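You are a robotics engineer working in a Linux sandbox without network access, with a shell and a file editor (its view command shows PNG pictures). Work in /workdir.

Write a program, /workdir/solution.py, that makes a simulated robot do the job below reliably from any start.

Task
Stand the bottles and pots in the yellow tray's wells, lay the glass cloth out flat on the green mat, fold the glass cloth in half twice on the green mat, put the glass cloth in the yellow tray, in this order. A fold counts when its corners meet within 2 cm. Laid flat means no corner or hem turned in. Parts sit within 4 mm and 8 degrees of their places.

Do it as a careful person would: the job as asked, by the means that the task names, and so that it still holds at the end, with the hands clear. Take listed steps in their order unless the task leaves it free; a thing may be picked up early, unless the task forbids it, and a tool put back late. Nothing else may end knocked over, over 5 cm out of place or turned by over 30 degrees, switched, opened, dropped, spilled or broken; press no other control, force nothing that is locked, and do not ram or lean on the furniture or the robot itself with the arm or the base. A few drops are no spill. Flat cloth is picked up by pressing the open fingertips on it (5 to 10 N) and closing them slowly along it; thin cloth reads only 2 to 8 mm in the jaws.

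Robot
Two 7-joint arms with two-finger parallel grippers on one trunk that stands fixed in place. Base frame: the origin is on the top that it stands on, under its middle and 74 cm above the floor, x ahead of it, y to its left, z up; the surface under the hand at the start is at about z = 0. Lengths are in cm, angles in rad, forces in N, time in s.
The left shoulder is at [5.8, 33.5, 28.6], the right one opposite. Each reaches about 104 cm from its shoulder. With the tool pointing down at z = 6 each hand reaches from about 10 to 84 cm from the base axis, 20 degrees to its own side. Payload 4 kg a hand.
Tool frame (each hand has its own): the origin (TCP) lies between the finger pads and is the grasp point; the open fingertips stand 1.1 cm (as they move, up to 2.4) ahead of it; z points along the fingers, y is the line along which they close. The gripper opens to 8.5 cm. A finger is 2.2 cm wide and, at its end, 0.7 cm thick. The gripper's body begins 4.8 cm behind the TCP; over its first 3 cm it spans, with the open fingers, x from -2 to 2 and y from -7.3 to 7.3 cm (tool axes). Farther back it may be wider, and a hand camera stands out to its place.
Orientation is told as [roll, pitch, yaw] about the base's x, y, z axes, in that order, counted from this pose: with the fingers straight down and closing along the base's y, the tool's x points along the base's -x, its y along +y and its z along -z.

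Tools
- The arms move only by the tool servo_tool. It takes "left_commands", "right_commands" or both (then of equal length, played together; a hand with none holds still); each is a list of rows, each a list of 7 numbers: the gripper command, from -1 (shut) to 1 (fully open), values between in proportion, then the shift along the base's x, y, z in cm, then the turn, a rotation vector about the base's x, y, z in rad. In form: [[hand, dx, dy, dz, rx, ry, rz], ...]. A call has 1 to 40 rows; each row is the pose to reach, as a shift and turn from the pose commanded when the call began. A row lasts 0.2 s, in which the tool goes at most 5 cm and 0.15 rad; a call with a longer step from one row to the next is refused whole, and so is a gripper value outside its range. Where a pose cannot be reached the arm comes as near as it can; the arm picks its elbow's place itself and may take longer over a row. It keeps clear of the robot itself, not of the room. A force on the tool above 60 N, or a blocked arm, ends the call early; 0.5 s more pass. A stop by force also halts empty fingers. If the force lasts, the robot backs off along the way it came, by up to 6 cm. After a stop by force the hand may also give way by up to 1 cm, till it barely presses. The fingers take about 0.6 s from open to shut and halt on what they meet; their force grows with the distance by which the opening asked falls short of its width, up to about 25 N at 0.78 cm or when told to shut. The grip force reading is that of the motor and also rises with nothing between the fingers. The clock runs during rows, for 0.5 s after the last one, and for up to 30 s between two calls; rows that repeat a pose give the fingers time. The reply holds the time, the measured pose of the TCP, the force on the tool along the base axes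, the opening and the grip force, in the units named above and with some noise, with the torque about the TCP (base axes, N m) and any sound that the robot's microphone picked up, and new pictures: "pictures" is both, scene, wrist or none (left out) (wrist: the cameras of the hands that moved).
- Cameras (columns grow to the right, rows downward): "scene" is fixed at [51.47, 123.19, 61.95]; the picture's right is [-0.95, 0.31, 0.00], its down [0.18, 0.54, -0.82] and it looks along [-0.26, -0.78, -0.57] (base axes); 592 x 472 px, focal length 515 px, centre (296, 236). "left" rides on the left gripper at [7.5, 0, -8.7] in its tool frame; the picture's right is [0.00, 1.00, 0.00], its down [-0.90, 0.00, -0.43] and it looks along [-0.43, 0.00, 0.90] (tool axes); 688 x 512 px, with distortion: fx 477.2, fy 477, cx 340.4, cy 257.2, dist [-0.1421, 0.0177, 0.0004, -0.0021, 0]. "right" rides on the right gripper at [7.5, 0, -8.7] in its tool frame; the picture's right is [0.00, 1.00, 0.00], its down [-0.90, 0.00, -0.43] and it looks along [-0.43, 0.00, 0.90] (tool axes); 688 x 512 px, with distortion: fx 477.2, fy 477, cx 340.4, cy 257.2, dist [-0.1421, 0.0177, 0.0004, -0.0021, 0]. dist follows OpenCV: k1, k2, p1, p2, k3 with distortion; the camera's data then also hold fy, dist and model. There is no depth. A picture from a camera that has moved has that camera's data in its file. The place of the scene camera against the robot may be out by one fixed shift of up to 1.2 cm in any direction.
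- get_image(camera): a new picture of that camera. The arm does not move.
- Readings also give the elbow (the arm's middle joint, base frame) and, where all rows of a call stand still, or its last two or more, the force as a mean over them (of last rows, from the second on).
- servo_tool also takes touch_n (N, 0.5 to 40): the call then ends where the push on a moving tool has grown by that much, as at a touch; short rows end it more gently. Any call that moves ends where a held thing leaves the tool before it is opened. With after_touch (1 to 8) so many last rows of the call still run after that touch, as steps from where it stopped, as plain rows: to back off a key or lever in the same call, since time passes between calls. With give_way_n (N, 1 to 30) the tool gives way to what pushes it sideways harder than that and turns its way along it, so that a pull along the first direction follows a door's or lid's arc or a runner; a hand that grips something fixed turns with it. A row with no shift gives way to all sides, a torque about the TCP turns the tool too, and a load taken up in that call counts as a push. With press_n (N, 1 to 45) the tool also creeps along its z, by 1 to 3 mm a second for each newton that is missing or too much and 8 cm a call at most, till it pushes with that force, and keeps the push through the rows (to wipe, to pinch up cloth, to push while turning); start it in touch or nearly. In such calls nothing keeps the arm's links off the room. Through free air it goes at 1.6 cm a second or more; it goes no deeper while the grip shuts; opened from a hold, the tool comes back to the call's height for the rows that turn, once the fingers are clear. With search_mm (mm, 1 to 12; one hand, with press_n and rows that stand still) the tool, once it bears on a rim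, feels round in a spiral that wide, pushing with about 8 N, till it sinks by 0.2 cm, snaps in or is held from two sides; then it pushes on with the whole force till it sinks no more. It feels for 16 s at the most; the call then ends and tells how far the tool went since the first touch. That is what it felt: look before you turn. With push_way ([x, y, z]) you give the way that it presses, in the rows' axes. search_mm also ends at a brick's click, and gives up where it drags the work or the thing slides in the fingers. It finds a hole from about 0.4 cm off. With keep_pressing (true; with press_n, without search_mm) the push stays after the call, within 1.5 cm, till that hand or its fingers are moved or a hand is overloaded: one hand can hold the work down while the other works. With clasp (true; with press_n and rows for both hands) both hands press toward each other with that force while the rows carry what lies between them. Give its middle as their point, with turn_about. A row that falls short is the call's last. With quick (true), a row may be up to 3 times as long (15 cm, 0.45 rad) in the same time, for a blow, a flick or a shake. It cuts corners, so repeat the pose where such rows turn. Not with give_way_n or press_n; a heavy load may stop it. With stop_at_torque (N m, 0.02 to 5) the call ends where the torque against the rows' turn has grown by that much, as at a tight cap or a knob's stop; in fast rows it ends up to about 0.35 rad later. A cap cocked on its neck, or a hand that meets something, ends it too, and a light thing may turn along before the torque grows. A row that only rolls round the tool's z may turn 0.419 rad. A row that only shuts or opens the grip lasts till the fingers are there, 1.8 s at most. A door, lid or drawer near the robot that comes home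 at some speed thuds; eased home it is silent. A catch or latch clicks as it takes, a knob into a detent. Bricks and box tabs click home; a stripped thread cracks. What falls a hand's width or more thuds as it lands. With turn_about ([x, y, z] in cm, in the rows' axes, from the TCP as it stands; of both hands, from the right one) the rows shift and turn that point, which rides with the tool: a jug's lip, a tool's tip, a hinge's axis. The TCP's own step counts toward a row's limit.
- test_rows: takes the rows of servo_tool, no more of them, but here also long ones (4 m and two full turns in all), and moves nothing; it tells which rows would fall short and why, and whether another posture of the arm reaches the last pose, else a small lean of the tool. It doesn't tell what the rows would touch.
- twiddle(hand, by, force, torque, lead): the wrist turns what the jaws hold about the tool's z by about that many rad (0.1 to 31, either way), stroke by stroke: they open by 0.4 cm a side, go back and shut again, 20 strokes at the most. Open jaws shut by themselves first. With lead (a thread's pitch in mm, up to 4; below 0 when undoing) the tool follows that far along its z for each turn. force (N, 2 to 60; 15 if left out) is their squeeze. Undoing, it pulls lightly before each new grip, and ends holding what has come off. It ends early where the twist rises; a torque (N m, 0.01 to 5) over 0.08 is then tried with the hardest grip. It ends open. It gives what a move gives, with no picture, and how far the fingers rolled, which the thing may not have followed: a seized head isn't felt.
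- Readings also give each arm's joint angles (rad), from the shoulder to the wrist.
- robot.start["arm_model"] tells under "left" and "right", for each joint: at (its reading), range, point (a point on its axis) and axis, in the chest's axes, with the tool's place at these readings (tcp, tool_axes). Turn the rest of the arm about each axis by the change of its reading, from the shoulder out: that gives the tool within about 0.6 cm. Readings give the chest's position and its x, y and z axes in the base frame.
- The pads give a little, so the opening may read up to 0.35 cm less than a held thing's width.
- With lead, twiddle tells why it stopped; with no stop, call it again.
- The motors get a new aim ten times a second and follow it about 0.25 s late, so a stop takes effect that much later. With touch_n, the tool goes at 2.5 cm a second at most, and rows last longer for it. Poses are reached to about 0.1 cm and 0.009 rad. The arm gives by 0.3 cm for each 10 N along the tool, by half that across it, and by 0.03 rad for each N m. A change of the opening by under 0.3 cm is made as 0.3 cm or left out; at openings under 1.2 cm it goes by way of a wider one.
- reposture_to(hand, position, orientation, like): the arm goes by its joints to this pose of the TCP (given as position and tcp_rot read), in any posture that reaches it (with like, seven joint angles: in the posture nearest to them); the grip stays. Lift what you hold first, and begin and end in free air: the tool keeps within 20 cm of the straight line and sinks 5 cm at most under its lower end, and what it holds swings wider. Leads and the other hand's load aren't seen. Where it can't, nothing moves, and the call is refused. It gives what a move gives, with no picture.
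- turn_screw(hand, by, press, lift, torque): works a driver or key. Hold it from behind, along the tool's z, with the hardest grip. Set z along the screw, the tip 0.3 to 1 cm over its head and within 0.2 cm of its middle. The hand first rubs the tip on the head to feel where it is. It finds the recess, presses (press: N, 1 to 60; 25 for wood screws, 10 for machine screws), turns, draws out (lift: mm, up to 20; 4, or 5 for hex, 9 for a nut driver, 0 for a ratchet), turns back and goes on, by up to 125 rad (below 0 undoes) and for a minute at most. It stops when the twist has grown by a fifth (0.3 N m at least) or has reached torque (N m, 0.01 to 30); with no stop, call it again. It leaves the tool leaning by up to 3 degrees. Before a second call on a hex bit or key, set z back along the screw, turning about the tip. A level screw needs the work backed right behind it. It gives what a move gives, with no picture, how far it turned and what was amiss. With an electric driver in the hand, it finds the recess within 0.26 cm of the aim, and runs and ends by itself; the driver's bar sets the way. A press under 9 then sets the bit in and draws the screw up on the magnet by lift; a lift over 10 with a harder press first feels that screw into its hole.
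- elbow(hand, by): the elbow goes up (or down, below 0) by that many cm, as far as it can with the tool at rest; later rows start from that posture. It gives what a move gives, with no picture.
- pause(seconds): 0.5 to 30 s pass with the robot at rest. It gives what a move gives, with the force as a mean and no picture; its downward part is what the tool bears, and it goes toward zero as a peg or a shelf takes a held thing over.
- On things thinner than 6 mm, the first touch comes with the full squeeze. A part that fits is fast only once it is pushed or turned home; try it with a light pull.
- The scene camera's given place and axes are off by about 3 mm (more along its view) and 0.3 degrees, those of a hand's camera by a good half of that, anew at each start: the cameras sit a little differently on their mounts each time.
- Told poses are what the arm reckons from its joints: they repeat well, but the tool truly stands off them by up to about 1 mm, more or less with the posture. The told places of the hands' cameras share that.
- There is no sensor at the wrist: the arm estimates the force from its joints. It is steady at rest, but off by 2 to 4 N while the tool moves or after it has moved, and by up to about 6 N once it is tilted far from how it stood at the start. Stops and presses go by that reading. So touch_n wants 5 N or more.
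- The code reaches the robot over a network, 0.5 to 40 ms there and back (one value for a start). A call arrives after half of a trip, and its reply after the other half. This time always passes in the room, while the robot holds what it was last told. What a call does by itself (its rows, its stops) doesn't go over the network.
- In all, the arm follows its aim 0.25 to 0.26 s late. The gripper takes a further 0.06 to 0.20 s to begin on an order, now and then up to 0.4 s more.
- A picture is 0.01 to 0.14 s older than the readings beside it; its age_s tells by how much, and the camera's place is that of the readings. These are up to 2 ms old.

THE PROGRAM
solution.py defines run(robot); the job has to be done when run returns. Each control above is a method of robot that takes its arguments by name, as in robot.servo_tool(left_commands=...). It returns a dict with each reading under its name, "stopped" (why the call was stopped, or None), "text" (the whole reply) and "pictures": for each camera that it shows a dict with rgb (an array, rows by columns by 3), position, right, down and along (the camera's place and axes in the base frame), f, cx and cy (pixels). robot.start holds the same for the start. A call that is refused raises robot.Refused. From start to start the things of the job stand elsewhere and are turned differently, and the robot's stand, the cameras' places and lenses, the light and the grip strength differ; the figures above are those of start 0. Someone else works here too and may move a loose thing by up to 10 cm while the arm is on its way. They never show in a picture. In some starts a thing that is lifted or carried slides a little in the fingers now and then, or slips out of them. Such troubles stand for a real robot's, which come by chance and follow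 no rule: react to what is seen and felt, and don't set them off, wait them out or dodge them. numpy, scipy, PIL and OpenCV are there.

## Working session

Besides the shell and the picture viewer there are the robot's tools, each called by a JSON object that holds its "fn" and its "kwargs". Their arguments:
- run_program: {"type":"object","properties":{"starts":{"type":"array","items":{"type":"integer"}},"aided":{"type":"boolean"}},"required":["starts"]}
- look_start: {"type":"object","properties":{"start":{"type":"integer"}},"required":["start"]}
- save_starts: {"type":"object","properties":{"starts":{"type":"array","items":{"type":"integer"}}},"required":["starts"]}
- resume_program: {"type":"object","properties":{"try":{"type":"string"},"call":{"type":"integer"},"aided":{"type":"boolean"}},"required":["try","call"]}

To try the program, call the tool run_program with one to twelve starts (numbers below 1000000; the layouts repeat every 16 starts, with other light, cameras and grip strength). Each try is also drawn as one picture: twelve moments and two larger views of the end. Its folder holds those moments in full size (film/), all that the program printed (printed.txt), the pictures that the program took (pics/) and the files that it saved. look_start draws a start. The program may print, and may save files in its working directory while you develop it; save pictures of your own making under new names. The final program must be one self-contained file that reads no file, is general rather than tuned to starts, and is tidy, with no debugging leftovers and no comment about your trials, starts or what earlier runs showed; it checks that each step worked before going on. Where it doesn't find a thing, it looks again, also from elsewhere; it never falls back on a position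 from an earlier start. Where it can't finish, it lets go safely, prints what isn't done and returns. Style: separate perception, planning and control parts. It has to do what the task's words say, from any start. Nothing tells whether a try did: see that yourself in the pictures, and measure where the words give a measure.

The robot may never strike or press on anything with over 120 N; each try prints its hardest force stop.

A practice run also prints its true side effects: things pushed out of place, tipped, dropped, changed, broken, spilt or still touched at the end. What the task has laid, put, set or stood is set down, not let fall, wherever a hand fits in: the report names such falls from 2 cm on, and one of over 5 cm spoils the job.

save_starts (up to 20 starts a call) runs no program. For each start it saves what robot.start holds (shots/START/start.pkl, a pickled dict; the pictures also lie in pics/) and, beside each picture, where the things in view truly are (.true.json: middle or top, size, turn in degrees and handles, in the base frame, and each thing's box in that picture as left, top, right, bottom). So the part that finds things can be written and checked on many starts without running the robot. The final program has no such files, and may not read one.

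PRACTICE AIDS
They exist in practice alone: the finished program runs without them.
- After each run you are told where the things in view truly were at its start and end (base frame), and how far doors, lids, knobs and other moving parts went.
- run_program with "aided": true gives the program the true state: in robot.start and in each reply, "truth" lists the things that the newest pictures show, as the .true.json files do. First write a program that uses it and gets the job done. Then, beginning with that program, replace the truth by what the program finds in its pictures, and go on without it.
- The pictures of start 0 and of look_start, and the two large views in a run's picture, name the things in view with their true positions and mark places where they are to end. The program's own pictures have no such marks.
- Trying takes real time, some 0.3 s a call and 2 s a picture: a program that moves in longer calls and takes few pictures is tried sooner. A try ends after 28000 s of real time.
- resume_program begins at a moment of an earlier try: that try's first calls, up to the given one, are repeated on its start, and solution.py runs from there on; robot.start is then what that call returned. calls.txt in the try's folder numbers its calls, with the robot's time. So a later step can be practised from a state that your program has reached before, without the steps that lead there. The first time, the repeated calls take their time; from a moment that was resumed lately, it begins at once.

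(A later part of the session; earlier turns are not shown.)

```bash
cd /workdir; ls; wc -l src/*; cat dev/build.sh; cat dev/ed.py
```

```text
__pycache__
dev
old
pics
runs
shots
solution.py
src
start0
    72 src/10_head.py
   127 src/20_geometry.py
   319 src/30_perception.py
   103 src/35_cloth_perception.py
   316 src/40_planning.py
   456 src/50_cloth_planning.py
   159 src/60_control.py
   262 src/70_job_containers.py
   232 src/80_job_cloth.py
    33 src/90_run.py
  2079 total
#!/bin/bash
cd /workdir
if [ -z "$1" ]; then cat src/*.py > solution.py; else cat src/*.py dev/harness.py dev/xlib.py dev/$1.py > solution.py; fi
cat src/*.py > dev/sol.py
python3 -m py_compile solution.py && python3 dev/fake.py | grep -v '\[\]$' | grep -v "\['STEP', 'yaw'\]" | cut -c1-200; date
def sub(f,a,b):
    s=open(f).read(); assert s.count(a)>=1,(f,a); open(f,'w').write(s.replace(a,b,1))
def cut(f,a,b,new):
    s=open(f).read(); i=s.index(a); j=s.index(b,i) if b else len(s); open(f,'w').write(s[:i]+new+s[j:])
HD,GE,PE,CP,PL,P,CT,JC,J,H,X=['/workdir/'+f for f in ('src/10_head.py','src/20_geometry.py','src/30_perception.py','src/35_cloth_perception.py','src/40_planning.py','src/50_cloth_planning.py','src/60_control.py','src/70_job_containers.py','src/80_job_cloth.py','dev/harness.py','dev/xlib.py')]
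```

```bash
cd /workdir; cat src/80_job_cloth.py src/90_run.py
```

```text
# ======================================================================================
# The job: the cloth
# ======================================================================================

class Folder:
    """Spreads, folds and stows the cloth."""

    def __init__(self, scout):
        self.scout, self.rig, self.room = scout, scout.rig, scout.room
        self.expected = None
        self.folds = 0        # how many folds the cloth should have by now
        self.tried = []       # the places of the latest pinches for spreading
        self.ironed = []      # the corners that were stroked since the cloth was last laid

    def look_at_cloth(self):
        """The cloth's outline from a view centred on it."""
        room, guess = self.room, self.expected
        self.scout.park('right')
        if guess is None:
            guess = room.cloth.centre if room.cloth else room.mat.to_base((5, -35))
        for spot in [guess] + self.scout.search_spots(guess):
            for _ in range(3):
                view = self.scout.overview(np.minimum(spot - [6, 0], [room.bench_edge - 22, np.inf]), 58, 0.28)
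                cloth = find_cloth(view, room.cloth_ground, spot)
                if cloth is None:
                    break
                room.cloth, self.expected = cloth, None
                if (cloth.sure | (cloth.points[:, 0] > room.bench_edge - 1.2)).mean() > 0.98 or norm(cloth.centre - spot) < 3:
                    return cloth
                spot = cloth.centre
        raise Trouble('the cloth is not to be seen')

    def look_closely(self, hand, grip):
        """How far the hand's own camera shows the pinch's place from where it was planned."""
        cloth = find_cloth(self.rig.look(hand), self.room.cloth_ground, grip.xy, 12.0)
        xy = cloth and grip.edge and cloth.locate(grip.edge, 2.2)
        if xy is not None:
            return xy - grip.edge.xy
        if cloth is None or cloth.distance(grip.xy) > 0 or not cloth.lies_like(self.room.cloth):
            raise Trouble('the cloth is no longer where it lay')
        return np.zeros(2)

    def reach_for(self, parts):
        """Brings the open fingertips to just over the cloth; gives each hand's shift from its plan."""
        rig, room = self.rig, self.room
        hovers = {hand: hovering_pose(room, part) for hand, part in parts.items()}
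        order = entry_order(room, hovers)
        if order[0] == 'right':
            self.scout.park('left')
        for hand in order:
            rig.travel(hand, at_safe_height(hovers[hand]), None)
        rig.move({hand: [pose] for hand, pose in hovers.items()}, opening=max(part.grip.opening for part in parts.values()))
        shifts = {hand: self.look_closely(hand, part.grip) for hand, part in parts.items()}
        self.touch_down({hand: shifted(pinching_pose(room, part.grip, part.hold), shifts[hand]) for hand, part in parts.items()})
        return shifts

    def touch_down(self, poses):
        self.rig.move({hand: [raised(pose, 3.5)] for hand, pose in poses.items()})
        self.rig.try_move({hand: [raised(pose, 0.5)] for hand, pose in poses.items()}, speed=5, touch_n=8)

    def stroke(self, steps, closings, force):
        """Presses the fingertips down and takes them through steps of (opening, shift along the closing)."""
        rig = self.rig
        rig.send({hand: [(backed(shifted(rig.aim[hand], way * closing), min(0, fingertip_reach(opening) - fingertip_reach(steps[0][0]))), opening)
                         for opening, way in steps] for hand, closing in closings.items()}, press_n=force, push_way=[0, 0, -1])

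    def pinch(self, parts):
        """Closes the pressed fingertips slowly along the cloth, so that a ridge rises between them.
        Gives the parts of the hands that have too little."""
        grip = next(iter(parts.values())).grip
        shares = np.r_[0, 0, np.linspace(0, 1, 1 + int(grip.opening / 0.45)), 1, 1, 1]
        self.stroke([((1 - s) * grip.opening, s * grip.slide) for s in shares], {hand: part.grip.closing for hand, part in parts.items()}, 8)
        return {hand: part for hand, part in parts.items() if self.rig.opening(hand) < 0.13}

    def take_hold(self, parts, shifts):
        """Pinches the cloth, a second time with a hand that comes up empty, and lifts it a little."""
        rig, missed = self.rig, self.pinch(parts)
        if missed:
            rig.try_move({hand: [raised(rig.aim[hand], 0.6)] for hand in missed}, speed=3)
            rig.fingers(missed, [1.5, 3.0] + [next(iter(missed.values())).grip.opening] * 2)
            self.touch_down({hand: shifted(dipped_pose(self.room, part.grip, part.hold), shifts[hand]) for hand, part in missed.items()})
            self.pinch(missed)
        pressed = {hand: rig.aim[hand] for hand in parts}
        if min(map(rig.opening, parts)) > 0.08:
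            rig.try_move({hand: [raised(pose, 2)] for hand, pose in pressed.items()}, speed=5)
            if min(map(rig.opening, parts)) > 0.08 and not rig.state['stopped']:
                return
            rig.try_move({hand: [raised(pose, 0.4)] for hand, pose in pressed.items()}, speed=5, touch_n=8)
        self.unpinch(parts)
        raise Trouble('the cloth is not in the fingers')

    def unpinch(self, parts):
        """Opens the pressed fingertips, which draws the ridge flat again, and strokes an edge outward."""
        grip = next(iter(parts.values())).grip
        closings = {hand: self.rig.aim[hand][1][:2, 1] * np.sign(left_of(direction(part.hold.yaw)) @ part.grip.closing)
                    for hand, part in parts.items()}
        steps = [(s * grip.opening, -s * grip.slide) for s in np.r_[0, 0, np.linspace(0, 1, 1 + int(grip.opening / 0.65))]]
        self.stroke(steps + [(grip.opening, -grip.slide - s * SMOOTHING * (grip.slide > 0 and self.folds == 0)) for s in (0.25, 0.5, 0.75, 1, 1)], closings, 5)

    def iron(self, parts):
        """Strokes one fingertip out over a corner while the other holds the cloth."""
        self.reach_for(parts)
        (hand, part), = parts.items()
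        openings = np.linspace(part.grip.opening, IRONING, 11)[[0, 0, *range(11), 10, 10]]
        self.stroke([(opening, (part.grip.opening - opening) / 2) for opening in openings], {hand: part.grip.closing}, 6)
        self.let_go([hand])

    def slide(self, parts):
        """Presses the open fingertips on the cloth, and slides it along the bench under them."""
        if parts is None:
            raise Trouble('the hands find no way to slide the cloth')
        self.reach_for(parts)
        (hand, part), = parts.items()
        height, poses = self.rig.aim[hand][0][2], part.poses[:1] * 3 + part.poses + part.poses[-1:]
        self.expected = part.poses[-1][0][:2]
        self.rig.send({hand: [((at(position, height), axes), part.grip.opening) for position, axes in poses]}, press_n=8, push_way=[0, 0, -1])
        self.let_go([hand])

    def carry_from_edge(self, reaches):
        """Takes the cloth by its faces where it stands over the bench's edge, carries it and lets it go."""
        rig = self.rig
        for hand in sorted(reaches):
            rig.travel(hand, reaches[hand].approach[0], JAW_GAP, reaches[hand].posture)
        if rig.try_move({hand: reach.approach[1:] for hand, reach in reaches.items()}, speed=8, touch_n=20):
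            rig.ease({hand: reach.carry[0] for hand, reach in reaches.items()}, 0.0)
        if not all(0.08 < rig.opening(hand) < 1.2 for hand in reaches):
            rig.ease({hand: reach.approach[-1] for hand, reach in reaches.items() if rig.asked[hand] < 1} or rig.aim, JAW_GAP)
            rig.move({hand: reach.approach[-2::-1] for hand, reach in reaches.items()}, speed=8)
            raise Trouble('the cloth is not in the fingers')
        self.expected = np.mean([reach.carry[-1][0][:2] for reach in reaches.values()], axis=0)
        try:
            self.follow({hand: reach.carry[1:] for hand, reach in reaches.items()}, 9)
        except Trouble:
            self.let_go(list(reaches))
            raise
        rig.ease({hand: reach.retreat[0] for hand, reach in reaches.items()}, AJAR)
        rig.try_move({hand: reach.retreat[1:] for hand, reach in reaches.items()}, speed=5)

    def follow(self, paths, speed):
        """Moves the hands along their paths, and on to the end if the cloth slips from one of them."""
        rig = self.rig
        for _ in range(3):
            if rig.try_move(paths, speed):
                return
            done = np.argmin(sum(norm(np.array([pose[0] for pose in poses]) - rig.aim[hand][0]) for hand, poses in paths.items()))
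            paths = {hand: poses[min(done + 1, len(poses) - 1):] for hand, poses in paths.items()}
        raise Trouble('the hands were held up with the cloth')

    def let_go(self, hands):
        rig = self.rig
        if any(rig.asked[hand] < RELEASE_OPENING for hand in hands):
            rig.fingers(hands, [1.2, RELEASE_OPENING, RELEASE_OPENING])
        rig.try_move({hand: [backed(rig.aim[hand], 5)] for hand in hands}, speed=8)

    def perform(self, plan, speed):
        """Pinches the cloth, takes it along the planned way and lets it go."""
        parts, goal = plan
        shifts = self.reach_for(parts)
        try:
            self.take_hold(parts, shifts)
            self.expected = goal.to_base((CLOTH_SIDE / 3, 0))
            self.follow({hand: [shifted(pose, shifts[hand]) for pose in part.poses] for hand, part in parts.items()}, speed)
            if all(part.grip.edge for part in parts.values()):
                self.unpinch(parts)
        finally:
            self.let_go(list(parts))

    def spread(self):
        """Lifts the cloth by the most promising places and lays it down again."""
        pickup, plan = plan_spreading(self.room, self.tried)
        self.ironed, self.tried = [], self.tried[-5:] + [places_of(pickup)]
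        self.perform(plan, 14)
        if pickup.name != 'hem':
            self.tried.append(plan[1].to_base(pickup.source.to_local(places_of(pickup))))

    def folds_seen(self, shape):
        """How many good folds a shape shows, of those that were made: 0 for the flat cloth, or None."""
        for folds in range(self.folds + 1):
            excess = np.sort(shape.size) - FOLDED_SIZES[folds]
            if excess.min() > -1.0 and excess.max() < 0.9 and shape.misfit < (2.5, 1.3, 1.0)[folds] and shape.blunt.max() < (3.6, 1.6, 1.15)[folds]:
                return folds
        return None

    def lies_on_mat(self, shape):
        mat = self.room.mat
        unavoidable = max(0.0, mat.to_local(flat_places(self.room)[0].origin)[0] + CLOTH_SIDE - MAT_SIDE / 2)
        return box_distance(mat.to_local(shape.corners), MAT_SIDE / 2).max() < unavoidable + 2.0

    def lies_in_tray(self, shape):
        return box_distance(self.room.tray.to_local(shape.corners) - RECESS_AT, RECESS_SIDE / 2).max() < 0.3

    def finish_flat(self, shape):
        """Strokes out a bunched corner, or else makes the first fold if the cloth lies flat enough."""
        room = self.room
        for corner, blunt in zip(shape.corners, shape.blunt):
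            parts = blunt > 0.75 and sum(norm(corner - done) < 5 for done in self.ironed) < 1 + (blunt > 1.1) and plan_ironing(room, corner)
            if parts:
                self.ironed.append(corner)
                return self.iron(parts)
        plan = shape.blunt.max() < 1.2 and shape.misfit < 1.2 and plan_first_fold(room, shape)
        if not plan:
            return self.spread()
        self.folds = 1
        self.perform(plan, 9)

    def work_from_edge(self, shape):
        """Folds the strip or stows the packet from the bench's edge, or first slides it there."""
        room = self.room
        reaches = lies_over_edge(room, shape) and (plan_second_fold if self.folds == 1 else plan_stow)(room, shape)
        if not reaches:
            return self.slide(plan_slide(room, shape, edge_place(room, shape)))
        self.folds = 2
        self.carry_from_edge(reaches)

    def advance(self):
        """Looks at the cloth and does the next thing that it needs. Tells whether it lies folded in the tray."""
        shape = self.look_at_cloth().as_rectangle(self.room.bench_edge)
        folds = self.folds_seen(shape)
        self.folds = folds or 0
        if folds == 2:
            self.scout.find_the_tray()
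            if self.lies_in_tray(shape):
                return True
        if folds:
            self.work_from_edge(shape)
        elif folds == 0 and self.lies_on_mat(shape):
            self.finish_flat(shape)
        else:
            self.spread()
        return False




# ======================================================================================
# The job as a whole
# ======================================================================================

def persist(step, recover, tries):
    """Repeats a step till it tells that it is done."""
    for _ in range(tries):
        try:
            if step():
                return True
        except Trouble as trouble:
            print(f'{trouble}; looking again')
            try:
                recover()
            except Trouble as trouble:
                print(trouble)
    return False


def run(robot):
    scout = Scout(Rig(robot))
    packer, folder = Packer(scout), Folder(scout)
    stages = [('finding the mat and the tray', scout.look_round, 4),
              ('standing the bottles and pots in their wells', packer.advance, 24),
              ('spreading, folding and stowing the cloth', folder.advance, 90),
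              ('checking the wells once more', packer.advance, 8)]
    for done, (_, step, tries) in enumerate(stages):
        if not persist(step, packer.recover, tries):
            print('not done:', '; '.join(stage[0] for stage in stages[done:]))
            return
    print('done')
```

```bash
cd /workdir; cat src/10_head.py src/50_cloth_planning.py
```

```text
"""Packs the hull repair kit.

The bottles and pots go into the yellow tray's wells; the glass cloth is spread on the green mat,
folded in half twice and laid in the tray.

Parts: the kit's measures, geometry, perception, planning, control, and the job that joins them.
Lengths are in cm, angles in rad, places in the robot's base frame. A pose is (position, axes).
"""
from collections import namedtuple
from dataclasses import dataclass
from itertools import permutations, product

import cv2
import numpy as np
from scipy.ndimage import gaussian_filter1d
from scipy.optimize import least_squares
from scipy.spatial.distance import cdist
from scipy.spatial.transform import Rotation

# ======================================================================================
# The kit and the hands
# ======================================================================================

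HANDS = ('left', 'right')
OPEN = 8.5
FINGER_HALF_WIDTH = 1.1
FINGER_END = 0.7
CAMERA_MOUNT = np.array([7.5, 0.0, -8.7])
CAMERA_PITCH = np.arctan2(0.43, 0.903)

MAT_SIDE = 41.6
MAT_TOP = 0.3
CLOTH_SIDE = 31.2
FOLDED_SIZES = ((31.5, 31.5), (15.8, 31.7), (15.9, 16.0))   # of the outline, by the number of folds

# The instruction board leans back behind the mat.
BOARD_WIDTH, BOARD_HEIGHT, BOARD_SLOPE = 42.0, 26.5, 0.94

# The tray's own x runs from its wells toward its recess.
TRAY_SIZE = np.array([28.8, 21.6])
TRAY_TOP = 2.4
TRAY_FLOOR = 0.4
RECESS_AT = np.array([3.6, 0.0])
RECESS_SIDE = 19.6


@dataclass(frozen=True)
class Container:
    name: str
    radius: float        # of the body
    shoulder: float      # height at which the body ends
    cap_radius: float
    height: float
    grip_height: float   # where the pads take it
    grip_width: float
    hue: tuple           # log(red / green) and log(blue / green) of the body, less those of white
    well_at: tuple       # in the tray's own frame
    well_radius: float


CONTAINERS = (
    Container('resin bottle', 2.1, 6.0, 1.3, 8.2, 4.4, 4.2, (0.74, -1.13), (-10.8, -7.9), 2.25),
    Container('hardener bottle', 1.3, 4.8, 0.9, 6.5, 3.6, 2.6, (1.38, -0.32), (-10.8, -3.0), 1.45),
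    Container('pigment pot', 1.6, 3.1, 1.7, 4.1, 3.6, 3.4, (0.52, 0.8), (-10.8, 1.5), 1.75),
    Container('gel coat pot', 2.5, 3.6, 2.6, 4.7, 3.9, 5.2, (-0.45, 0.68), (-10.8, 7.3), 2.65),
)


class Trouble(Exception):
    """A step did not work out; the caller looks again and tries anew."""


# ======================================================================================
# Planning: the cloth
# ======================================================================================

RELEASE_OPENING = 2.4
SMOOTHING = 2.0   # how far the open fingers stroke outward over a pinched edge
IRONING = 8.0     # how far the fingers open when they stroke over a corner
OVERHANG = 2.7    # how far the cloth stands over the bench's edge to be taken by its faces
JAW_GAP = 7.0     # the opening with which the fingers go round it there
AJAR = 1.6        # and the one with which they draw back from it
LEANS = (0.0, -0.25, 0.25, -0.45, 0.45, -0.6, 0.6)
# The tilt of the fingers is told as a level vector: where they point, and by what angle.
TILTS = np.array([tilt for tilt in product(np.linspace(-0.6, 0.6, 25), repeat=2) if norm(tilt) < 0.63])

# A place on the cloth's outline, and the direction into the cloth there.
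Edge = namedtuple('Edge', 'xy inward is_tip')
# A pinch: the middle of the open jaws, the direction along which they close, their opening, and how
# far the hand goes that way meanwhile. The edge is the one that the pinch is measured from, and the
# partner the way from it to the other hand's pinch, if any.
Grip = namedtuple('Grip', 'xy closing opening slide edge partner', defaults=[None])
# The way of a frame that rides with the held cloth, as rows of x, y, z and turn. The frame heads to
# the side on which the cloth lies when it is let go.
Course = namedtuple('Course', 'source steps')
# One hand's part in a move: its pinch, how it holds for it, and the poses that follow.
Part = namedtuple('Part', 'grip hold poses')


def edge_grips(edge, opening=4.4, margin=1.1, slews=(0.0, 0.35, -0.35, 0.75, -0.75)):
    """Pinches that gather the edge against an inner finger that stays where it is, the best first.
    The outer finger starts that margin inside the edge."""
    closings = [direction(heading(edge.inward) + slew) for slew in slews]
    return [Grip(edge.xy + margin * edge.inward + opening / 2 * closing, closing, opening, opening / 2, edge) for closing in closings]


def paired(some, others):
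    """The pinches of two hands, each with the way to its partner."""
    return [[grip._replace(partner=partners[0].xy - grip.xy) for grip in grips] for grips, partners in ((some, others), (others, some))]


def root_of(grip):
    return grip.xy + grip.slide * grip.closing


def pose_over(spot, axes, opening, floor):
    """The tool's pose with its fingertips at the spot, or so much higher that they clear the floor."""
    overhang = FINGER_HALF_WIDTH * abs(axes[2, 0]) + (opening / 2 + FINGER_END) * abs(axes[2, 1])
    return at(spot, max(spot[2], floor + overhang)) - fingertip_reach(opening) * axes[:, 2], axes


def pinching_pose(room, grip, hold):
    return pose_over(at(grip.xy), hand_axes(hold.yaw, hold.lean), grip.opening, room.surface(grip.xy))


def dipped_pose(room, grip, hold):
    """A pinching pose with the outer fingertip the lower one, for an edge beside a thicker place."""
    axes = turn(at(left_of(grip.closing)), -0.09 * bool(grip.edge)) @ hand_axes(hold.yaw, hold.lean)
    return pose_over(at(grip.xy + 0.5 * bool(grip.edge) * grip.closing), axes, grip.opening, room.surface(grip.xy))


def can_press(room, hand, grip, hold, spare=0.2):
    pose = pinching_pose(room, grip, hold)
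    approach = through([at_safe_height(backed(pose, 8)), backed(pose, 8), pose])
    return room.arms[hand].posture(raised(pose, -0.7)) is not None and room.can_follow(hand, approach) \
        and min(room.hand_clearance(backed(pose, by), grip.opening) for by in (0, 8)) > spare


def crowding(tilt, grip, turned=0.0):
    """How much more the fingers ought to point at the other hand, so that the wrists keep apart."""
    if grip.partner is None:
        return 0.0
    return np.maximum(0.0, (28 - norm(grip.partner)) / 40 - tilt @ direction(heading(grip.partner) + turned))


def best_lean(room, hand, grip, yaw, turned=0.0, spare=0.2):
    """The cheapest lean with which a hand can press there, and its cost, or None."""
    costs = {lean: abs(lean) + 2.5 * crowding(-lean * direction(yaw + turned), grip, turned) for lean in LEANS}
    return next(((lean, costs[lean]) for lean in sorted(LEANS, key=costs.get) if can_press(room, hand, grip, Hold(yaw + turned, lean), spare)), None)


def pinch_holds(room, hand, grips):
    """The workable pinches, each with its cost and the best hold for it."""
    for rank, grip in enumerate(grips):
        for yaw in heading(grip.closing) + np.array([1, -1]) * np.pi / 2:
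            best = abs(wrist_twist(room.arms[hand], grip.xy, yaw)) < 2.85 and best_lean(room, hand, grip, yaw)
            if best:
                yield 2 * best[1] + 0.3 * rank, grip, Hold(yaw, best[0])


def make_course(source, keys):
    keys = np.array(keys, float)
    legs = [np.linspace(a, b, 2 + int(max(norm(b[:3] - a[:3]) / 4, abs(b[3] - a[3]) / 0.2)))[1:] for a, b in zip(keys, keys[1:])]
    return Course(source, np.vstack([keys[:1]] + legs))


def fingertip_track(course, grip):
    """Where the shut fingertips go (x, y, z) for the pinched cloth to follow a course."""
    held = course.source.to_local(root_of(grip))
    return np.array([at(Frame(step[:2], course.source.yaw + step[3]).to_base(held), step[2]) for step in course.steps])


def suited_tilt(arm, spot, crowded):
    """The tilt with which an arm best reaches a spot, given how much each tilt crowds the other hand."""
    wrists = spot + 33 * np.c_[-TILTS, np.cos(norm(TILTS))]
    costs = norm(TILTS) ** 2 + ((norm(wrists - arm.points[1]) - 42) / 27) ** 2 + 6 * crowded ** 2
    weights = np.exp((costs.min() - costs) / 0.01)
    return weights @ TILTS / weights.sum()


def final_tilts(room, hand, grip, hold, course):
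    """The tilts that a hand may end with, and their costs. An edge is let go with both fingertips on
    the bench; a crease best from fingers that point at the cloth, so that it lies down flat."""
    end, turned = fingertip_track(course, grip)[-1], course.steps[-1, 3]
    if grip.edge is None:
        body = direction(course.source.yaw + turned)
        tilts = [(0.5 - parting + 0.5 * abs(aside), parting * body + aside * left_of(body))
                 for parting in (0.5, 0.25, 0.0) for aside in (0.0, 0.3, -0.3)]
        return sorted(tilts, key=lambda tilt: tilt[0])
    closing = direction(heading(grip.closing) + turned)
    smoothed = grip._replace(xy=end[:2] - (grip.slide + SMOOTHING * (end[2] < 1)) * closing)
    best = best_lean(room, hand, smoothed, hold.yaw, turned, -0.2)
    return [(best[1], -best[0] * direction(hold.yaw + turned))] if best else []


def carrying_poses(arm, grip, hold, course, final_tilt):
    """Poses along a course. The hand turns with the cloth, and tilts the way that suits its reach."""
    gone = np.r_[0, np.cumsum(norm(np.diff(course.steps[:, :3], axis=0)))]
    poses = []
    for spot, turned, way in zip(fingertip_track(course, grip), course.steps[:, 3], gone):
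        tilt = -hold.lean * direction(hold.yaw + turned)
        tilt += (suited_tilt(arm, spot, crowding(TILTS, grip, turned)) - tilt) * min(1.0, way / 15)
        tilt += (final_tilt - tilt) * max(0.0, 1 - (gone[-1] - way) / 13)
        axes = turn(at(-left_of(tilt)), norm(tilt)) @ hand_axes(hold.yaw + turned)
        poses.append(pose_over(spot, axes, 0.0 if grip.edge else RELEASE_OPENING, course.steps[-1, 2]))
    return poses[1:]


def hand_ways(room, hand, grips, course):
    """A hand's first few workable parts along a course, each with its cost and its postures."""
    arm, found = room.arms[hand], []
    for cost, grip, hold in pinch_holds(room, hand, grips):
        start = arm.posture(pinching_pose(room, grip, hold))
        for extra, tilt in final_tilts(room, hand, grip, hold, course) if start is not None else ():
            poses = carrying_poses(arm, grip, hold, course, tilt)
            clear = backed(poses[-1], 5)
            postures = room.postures_along(hand, poses + [blend(clear, at_safe_height(clear), share) for share in (0, 0.5, 1)], start)
            if postures and all(room.hand_clearance(pose, RELEASE_OPENING) > 0.2 for pose in poses[::-2]):
                found.append((cost + extra, Part(grip, hold, poses), [start] + postures))
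                break
        if len(found) == 4:
            break
    return found


def hovering_pose(room, part):
    return backed(pinching_pose(room, part.grip, part.hold), 8)


def entry_order(room, poses):
    """The order in which the hands can swing in from their parking places to over their poses, or None."""
    postures = {hand: room.arms[hand].posture(at_safe_height(pose)) for hand, pose in poses.items()}
    if len(poses) == 1:
        return list(poses)
    for first, second in (HANDS, HANDS[::-1]):
        if room.swing_is_clear(second, room.parked[second], postures[second], room.arms[first].balls(postures[first], OPEN)):
            return first, second
    return None


def plan_parts(room, grips, course):
    """The cheapest parts for the hands that keep the arms apart: {hand: part} or None."""
    ways = []
    for hand in grips:
        ways.append(hand_ways(room, hand, grips[hand], course))
        if not ways[-1]:
            return None
    for choice in sorted(product(*ways), key=lambda choice: sum(way[0] for way in choice)):
        parts, steps = {hand: way[1] for hand, way in zip(grips, choice)}, list(zip(*(way[2] for way in choice)))
        if all(room.arms_apart({**room.parked, **dict(zip(grips, postures))}, 4.0) > 2.5 for postures in steps[::2]) \
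                and entry_order(room, {hand: hovering_pose(room, part) for hand, part in parts.items()}):
            return parts
    return None


# A way to take the cloth up: the possible pinches for one hand or two, a frame that heads from
# there into the cloth, the length that will hang from the fingers, and how promising it is.
Pickup = namedtuple('Pickup', 'name grips source drop rating', defaults=[0.0])


def descent(room, goal, drop):
    """The steps of a lay, each as the way still to go and the height. Toward the robot, the cloth is let
    down in front of the bench and drawn in over its edge, which strokes it flat. Any other way, the
    hanging hem touches down gently and trails, so that it cannot tuck under."""
    if goal.yaw == 0:
        edge, low = room.bench_edge - goal.origin[0], max(5.5, drop - 12)
        return [(edge + 4, drop + 4), (edge + 4, low), (edge - 2, low - 0.5), (4, 4)]
    return [(drop + 4.5, drop + 3), (drop + 4, drop + 1), (drop - 1, drop - 2), (drop - 5, drop - 5.5), (3, 3.5)]


def lay_course(room, pickup, goal):
    """Lifts the cloth till it hangs free, and draws it down so that the pickup's frame ends at the goal."""
    source, drop = pickup.source, pickup.drop
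    swing, ahead, steps = wrap(goal.yaw - source.yaw), direction(goal.yaw), descent(room, goal, drop)
    peeled, hung, high = source.origin + 0.3 * drop * unit(room.cloth.centre - source.origin), goal.origin + steps[0][0] * ahead, steps[0][1]
    roomy = np.maximum(hung, [room.arms['left'].base[0] + 18, -np.inf])
    lift = [(*peeled, 0.7 * drop, 0.1 * swing), (*(0.7 * peeled + 0.3 * roomy), high, 0.3 * swing), (*roomy, high, swing)] + [(*hung, high, swing)] * 2
    if pickup.name == 'crease':
        lift, landing = [(*source.origin, high, 0)], [(0, MAT_TOP + 0.6)]
    else:
        landing = [(0, 2.4), (SMOOTHING - 0.5, MAT_TOP + 0.4)]
    return make_course(source, [(*source.origin, 0, 0), (*source.origin, 3, 0)] + lift
                       + [(*(goal.origin + way * ahead), z, swing) for way, z in steps + landing])


def plan_lay(room, pickup, goals):
    """The easiest way to lay the cloth at one of the goals: ({hand: part}, goal) or None."""
    options = []
    for hands, (rank, goal) in product((HANDS, HANDS[::-1]), enumerate(goals)):
        course = lay_course(room, pickup, goal)
        tracks = {hand: fingertip_track(course, grips[0]) for hand, grips in zip(hands, pickup.grips)}
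        reach = np.array([norm(track[:, :2] - room.arms[hand].base) for hand, track in tracks.items()])
        crossed = len(tracks) == 2 and (tracks['left'] - tracks['right'])[:, 1].min() < -8
        if reach.max() < 83 and reach.min() > 11 and not crossed:
            options.append((abs(course.steps[-1, 3]) + np.abs(reach - 45).max() / 15 + 0.3 * rank, hands, course, goal))
    for _, hands, course, goal in sorted(options, key=lambda option: option[0])[:6]:
        parts = plan_parts(room, dict(zip(hands, pickup.grips)), course)
        if parts:
            return parts, goal
    return None


# --- Spreading -------------------------------------------------------------------------

def flat_places(room):
    """Places for the middle of the cloth's back hem on the mat, clear of the left arm's column."""
    base, play = room.arms['left'].base, (MAT_SIDE - CLOTH_SIDE) / 2 - 0.5
    x = np.clip(room.mat.origin[0] + MAT_SIDE / 2 - CLOTH_SIDE - 0.5, base[0] + 5.5, base[0] + 8.5)
    y = np.clip((base[1] + room.mat.origin[1]) / 2 + 1, room.mat.origin[1] - play, room.mat.origin[1] + play)
    return [Frame(np.array([x + ahead, y + aside]), 0.0) for ahead, aside in ((0, 0), (0, -1.5), (0, 1.5), (1.5, 0), (1.5, -2), (1.5, 2))]


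def work_places(room, pickup):
    """Places on the free bench beside the mat, where both hands get at all sides of the cloth."""
    front, y = room.bench_edge - 2, room.mat.origin[1] - 36
    if pickup.name == 'single':
        places = [(front - 17, y + 25, -1), (front - 17, y - 17, 1), (front - 12, y + 25, -1), (front - 12, y - 17, 1)]
    else:
        places = [(max(front - CLOTH_SIDE, 13), y, 0), (front, y, 2), (front, y - 2.5, 2), (front - 15, y + 15, -1), (front - 15, y - 15, 1)]
    return [Frame(np.array(xy), quarters * np.pi / 2) for *xy, quarters in places]


def tip_edge(tip):
    return Edge(tip.xy, tip.inward, True)


def corner_likeness(tip):
    return 1.5 * tip.square - 3 * max(0.0, tip.angle - 1.7)


def pair_pickup(cloth, first, last):
    """The two ends of a stretch of the outline, rated by how much it looks like a whole hem."""
    stretch = cloth.points[cloth.stretch(first, 0, (last - first) % len(cloth.points) * cloth.STEP)]
    length, along = norm(stretch[-1] - stretch[0]), unit(stretch[-1] - stretch[0])
    astray = cross2(along, stretch - stretch[0])
    rating = 0.25 * astray.min() - 0.6 * astray.max() - 0.3 * max(0.0, CLOTH_SIDE - 2 - length) - 8 * max(0.0, length - CLOTH_SIDE - 0.8)
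    tips = [next((tip for tip in cloth.tips if tip.index == index), None) for index in (first, last)]
    rating += sum(2 + corner_likeness(tip) if tip else -4 for tip in tips)
    edges = [tip_edge(tip) if tip else Edge(xy, unit(left_of(along) + aside * along), False)
             for tip, xy, aside in zip(tips, stretch[[0, -1]], (0.6, -0.6))]
    corners = sum(tip.square for tip in tips if tip)
    whole = all(tips) and length > CLOTH_SIDE - 2.5 and corners + (cloth.area > 0.77 * CLOTH_SIDE ** 2) >= 2
    source = Frame((edges[0].xy + edges[1].xy) / 2, heading(left_of(unit(edges[1].xy - edges[0].xy))))
    drop = np.hypot(CLOTH_SIDE, CLOTH_SIDE - length) - 2.5
    return Pickup('hem' if whole else 'pair', paired(*map(edge_grips, edges)), source, drop, rating)


def pair_pickups(cloth):
    """Pairs of places that may be the ends of a hem: two tips, or a tip and a place a hem's length along its flank."""
    pairs = [(first.index, last.index) for first, last in permutations(cloth.tips, 2)]
    for tip, side in product(cloth.tips, (1, -1)):
        flank = cloth.stretch(tip.index, 0, 1.3 * side * CLOTH_SIDE)
        end = flank[np.argmax(norm(cloth.points[flank] - tip.xy) > CLOTH_SIDE - 1.7)]
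        if cloth.sure[end] and all(norm(other.xy - cloth.points[end]) > 3 for other in cloth.tips):
            pairs.append((tip.index, end)[::side])
    return [pair_pickup(cloth, first, last) for first, last in pairs
            if (last - first) % len(cloth.points) * cloth.STEP < 1.3 * CLOTH_SIDE and norm(cloth.points[last] - cloth.points[first]) > 20]


def single_pickups(cloth):
    """Places for one hand. Drawn out by a tip, a heap becomes a kite with a true corner at its far end."""
    edges = [(tip_edge(tip), 0.5 * corner_likeness(tip) + 0.05 * norm(tip.xy - cloth.centre) - 3) for tip in cloth.tips] \
        + [(Edge(xy, unit(cloth.centre - xy), False), -7.0) for xy in cloth.points[cloth.sure][::60]]
    return [Pickup('single', [edge_grips(edge)], Frame(edge.xy, heading(edge.inward)), np.sqrt(2) * CLOTH_SIDE - 4, rating)
            for edge, rating in edges]


def places_of(pickup):
    return np.array([grips[0].edge.xy for grips in pickup.grips])


def plan_spreading(room, tried):
    """The most promising pickup with a lay for it. A whole hem goes on the mat if it can.
    What was tried lately, as places of pinches, counts for less."""
    def promise(option):
        (pickup, _, bonus), places = option, places_of(option[0])
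        return pickup.rating + bonus - 2 * sum(len(old) == len(places) and cdist(old, places).min(0).max() < 3 for old in tried)

    pickups = sorted(pair_pickups(room.cloth), key=lambda pickup: -pickup.rating)[:8] + single_pickups(room.cloth)
    options = [(pickup, work_places(room, pickup), 0.0) for pickup in pickups] \
        + [(pickup, flat_places(room), 2.5 + 0.3 * np.cos(pickup.source.yaw)) for pickup in pickups
           if pickup.name == 'hem' and abs(pickup.source.yaw) < 2.2]
    for pickup, goals, _ in sorted(options, key=promise, reverse=True):
        plan = plan_lay(room, pickup, goals)
        if plan:
            return pickup, plan
    raise Trouble('the hands find no way to spread the cloth')


def plan_ironing(room, corner):
    """A stroke from inside out over a bunched corner, with the inner finger holding the cloth down."""
    inward = unit(room.cloth.centre - corner)
    edge = Edge(room.cloth.nearest(corner), inward, False)
    grips = [Grip(corner + 6.0 * inward, direction(heading(inward) + slew), 1.3, 0.0, edge) for slew in (0.0, 0.3, -0.3)]
    options = [(*option, hand) for hand in HANDS for option in pinch_holds(room, hand, grips)]
    for _, grip, hold, hand in sorted(options, key=lambda option: option[0]):
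        if can_press(room, hand, grip._replace(xy=grip.xy - (IRONING - grip.opening) / 2 * grip.closing, opening=IRONING), hold):
            return {hand: Part(grip, hold, [])}
    return None


# --- Folding and stowing -----------------------------------------------------------------

def crease_pickup(middle, across, opening, offsets):
    """Pinches on the line that halves the cloth. Lifted there, its halves hang side by side."""
    grips = [[Grip(middle + offset * left_of(across), across, opening, 0.0, None)] for offset in offsets]
    return Pickup('crease', grips, Frame(middle, heading(across)), (CLOTH_SIDE - opening) / 2)


def plan_first_fold(room, shape):
    """Both hands lift the line across the cloth's middle, and draw it in from the bench's front."""
    pickup = crease_pickup(shape.frame.origin, shape.frame.axes[0], 4.0, np.array([-1, 1]) * (CLOTH_SIDE / 2 - 2.2))
    x, y = room.mat.origin[0] + MAT_SIDE / 2 - pickup.drop - 1.8, flat_places(room)[0].origin[1]
    goals = [Frame(np.array([x, y + aside]), 0.0) for aside in (0, 2, 4) if y + aside < room.mat.origin[1] + 4.5]
    return plan_lay(room, pickup, goals)


def edge_place(room, shape):
    """The place at which a folded cloth stands with one end over the bench's edge."""
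    return np.array([room.bench_edge + OVERHANG - shape.size.max() / 2, 0.6 * room.arms['left'].base[1] + 0.4 * room.mat.origin[1] - 2])


def lies_over_edge(room, shape):
    return np.abs(shape.corners[1:3, 0] - room.bench_edge - OVERHANG).max() < 0.55 \
        and shape.size[0] > shape.size[1] - 3 and abs(shape.frame.origin[1] - edge_place(room, shape)[1]) < 2


def slide_course(room, shape, goal, turned):
    """The cloth's way along the bench, on which no corner goes farther over the edge than it has to."""
    start, steps = shape.frame, []
    limits = np.array([shape.corners[:, 0].max(), room.bench_edge + OVERHANG + 0.5])
    for share in np.linspace(0, 1, 3 + min(32, int(max(norm(goal - start.origin), abs(turned) / 0.06)))):
        frame = Frame(start.origin + share * (goal - start.origin), start.yaw + share * turned)
        beyond = frame.to_base(shape.size * SQUARE)[:, 0].max() - max(limits @ (1 - share, share), limits[1])
        steps.append((frame.origin[0] - max(0.0, beyond), frame.origin[1], MAT_TOP, share * turned))
    return Course(start, np.array(steps))


def plan_slide(room, shape, goal):
    """Open fingertips that press on the cloth slide it to the goal, and turn it to lie lengthwise."""
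    crosswise = shape.size[1] > shape.size[0] + 3
    turns = sorted(-shape.frame.yaw + np.array([1, -1] if crosswise else [0]) * np.pi / 2, key=abs)
    closings = shape.frame.yaw + (np.pi / 2 if crosswise or shape.size[0] < 20 else 0) + np.array([0, 0.8, -0.8, 1.57])
    for lean, hand, turned, closing, side in product(LEANS, HANDS, turns, closings, (1, -1)):
        grip, hold = Grip(shape.frame.origin, direction(closing), 7.0, 0.0, None), Hold(closing + side * np.pi / 2, lean)
        if abs(wrist_twist(room.arms[hand], grip.xy, hold.yaw + turned / 2)) < 2.8 - abs(turned) / 2 and can_press(room, hand, grip, hold):
            poses = [pose_over(step[:3], hand_axes(hold.yaw + step[3], lean), grip.opening, MAT_TOP)
                     for step in slide_course(room, shape, goal, turned).steps]
            tested = [raised(pose, -0.7) for pose in poses[::3]] + [backed(poses[-1], 5)]
            if room.can_follow(hand, tested) and all(room.hand_clearance(pose, grip.opening) > 0.2 for pose in tested):
                return {hand: Part(grip, hold, poses)}
    return None


# A hand's way with cloth that it takes by its faces, one finger under the part that stands over
# the bench's edge: the poses with open jaws before, with shut jaws, and with the jaws ajar after,
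# and the posture from which the arm can go through them all.
Reach = namedtuple('Reach', 'approach carry retreat posture', defaults=[None])


def pose_under(spot, axes, opening):
    """The tool's pose with the tip of its lower finger at the spot."""
    return spot - fingertip_reach(opening) * axes[:, 2] + opening / 2 * np.sign(axes[2, 1]) * axes[:, 1], axes


def first_workable(room, hand, reaches):
    for reach in reaches:
        backward = through(reach.approach + reach.carry + reach.retreat)[::-1]
        postures = room.postures_along(hand, backward, room.arms[hand].posture(backward[0]))
        if postures and all(room.hand_clearance(pose, AJAR) > 0 for pose in reach.carry + reach.retreat):
            return reach._replace(posture=postures[-1])
    return None


def page_turn(room, shape, side, slope, camera):
    """A hand takes the strip's front corner on that side, and turns it over onto the back corner."""
    frame, (length, width) = shape.frame, shape.size
    outward, aside = side * frame.axes[1], side * (width / 2 - 2.8)
    half = (room.bench_edge + 1.7 - frame.to_base((0, aside))[0]) / frame.axes[0, 0]

    def place(share):
        angle = np.pi * share
        axes = reaching_axes(heading(-outward) - side * (0.05 + 0.15 * np.cos(angle)), slope, camera) @ turn(UP, side * angle)
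        # The turned half spreads a little as it settles, so it is let go just short of its place.
        local = half * np.cos(angle) + 0.7 * share, aside + 0.35 * side * share ** 4
        return at(frame.to_base(local), 0.35 * length * abs(np.sin(angle)) ** (1 + share / 2) + 0.5 + 0.8 * share), axes

    (start, first), (end, last) = place(0), place(1)
    under = pose_under(start + at(1.3 * outward, -4.0), first, JAW_GAP)
    approach = [at_safe_height(shifted(under, 5 * outward)), shifted(under, 5 * outward), under, pose_under(start, first, JAW_GAP)]
    carry = [pose_under(*place(share), 0.0) for share in np.linspace(0, 1, 15)]
    retreat = [pose_under(end + at(way * outward, z), last, AJAR) for way, z in ((0, 0.1), (1, 0.3), (4.5, 0.5), (7, 6))]
    return Reach(approach, carry, retreat)


def plan_second_fold(room, shape):
    """Both hands take the strip's end from its two sides, and turn it over like a page."""
    reaches = {hand: first_workable(room, hand, (page_turn(room, shape, side, *way) for way in product((0.6, 0.7, 0.8), (-1, 1))))
               for hand, side in zip(HANDS, (1, -1))}
    return reaches if all(reaches.values()) else None


def drag_to_tray(room, shape, camera, slope):
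    """The hand takes the packet's front edge, turns the packet toward the tray and draws it in over the
    rim. It keeps low all the way, for the layers of a hanging packet would slip."""
    centre, yaw = shape.frame.origin, shape.frame.yaw
    held = (room.bench_edge + 0.8 - centre[0]) / np.cos(yaw)
    recess = room.tray.to_base(RECESS_AT)
    way = room.tray.axes[1] * np.sign(room.tray.axes[1] @ (recess - centre))
    rim, end = recess - (RECESS_SIDE / 2 + 0.5) * way, recess + (held + 0.3) * way
    swing = heading(rim - 11 * way - centre)
    keys = [(centre + held * direction(yaw), 0.6, yaw, 0.8)] \
        + [(centre + held * direction(angle), 2.5, angle, 0.9) for angle in np.linspace(yaw, swing, 7)] \
        + [(rim - 11 * way, 2.8, (swing + heading(way)) / 2, 1.0), (rim - 4 * way, 5.0, heading(way), 1.1),
           (rim + 4 * way, 5.2, heading(way), slope - 0.1), (end - 3 * way, 3.7, heading(way), slope), (end, 1.3, heading(way), slope)]
    carry = [pose_under(at(xy, z), reaching_axes(angle + np.pi, steep, camera), 0.0) for xy, z, angle, steep in keys]
    under = pose_under(at(keys[0][0], -3.0), carry[0][1], JAW_GAP)
    outside = shifted(under, 4.5 * direction(yaw))
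    approach = [(at(under[0], SAFE_HEIGHT), reaching_axes(yaw + np.pi, 1.3, camera)), raised(outside, 5), outside, under,
                raised(under, 3.6)]
    return Reach(approach, carry, [raised(shifted(carry[-1], on * way), z) for on, z in ((0, 0.4), (1.3, 2.0), (2, 7))])


def plan_stow(room, shape):
    reach = first_workable(room, 'left', (drag_to_tray(room, shape, camera, slope) for slope, camera in product((1.2, 1.3, 1.4, 1.5), (1, -1))))
    return reach and {'left': reach}
```

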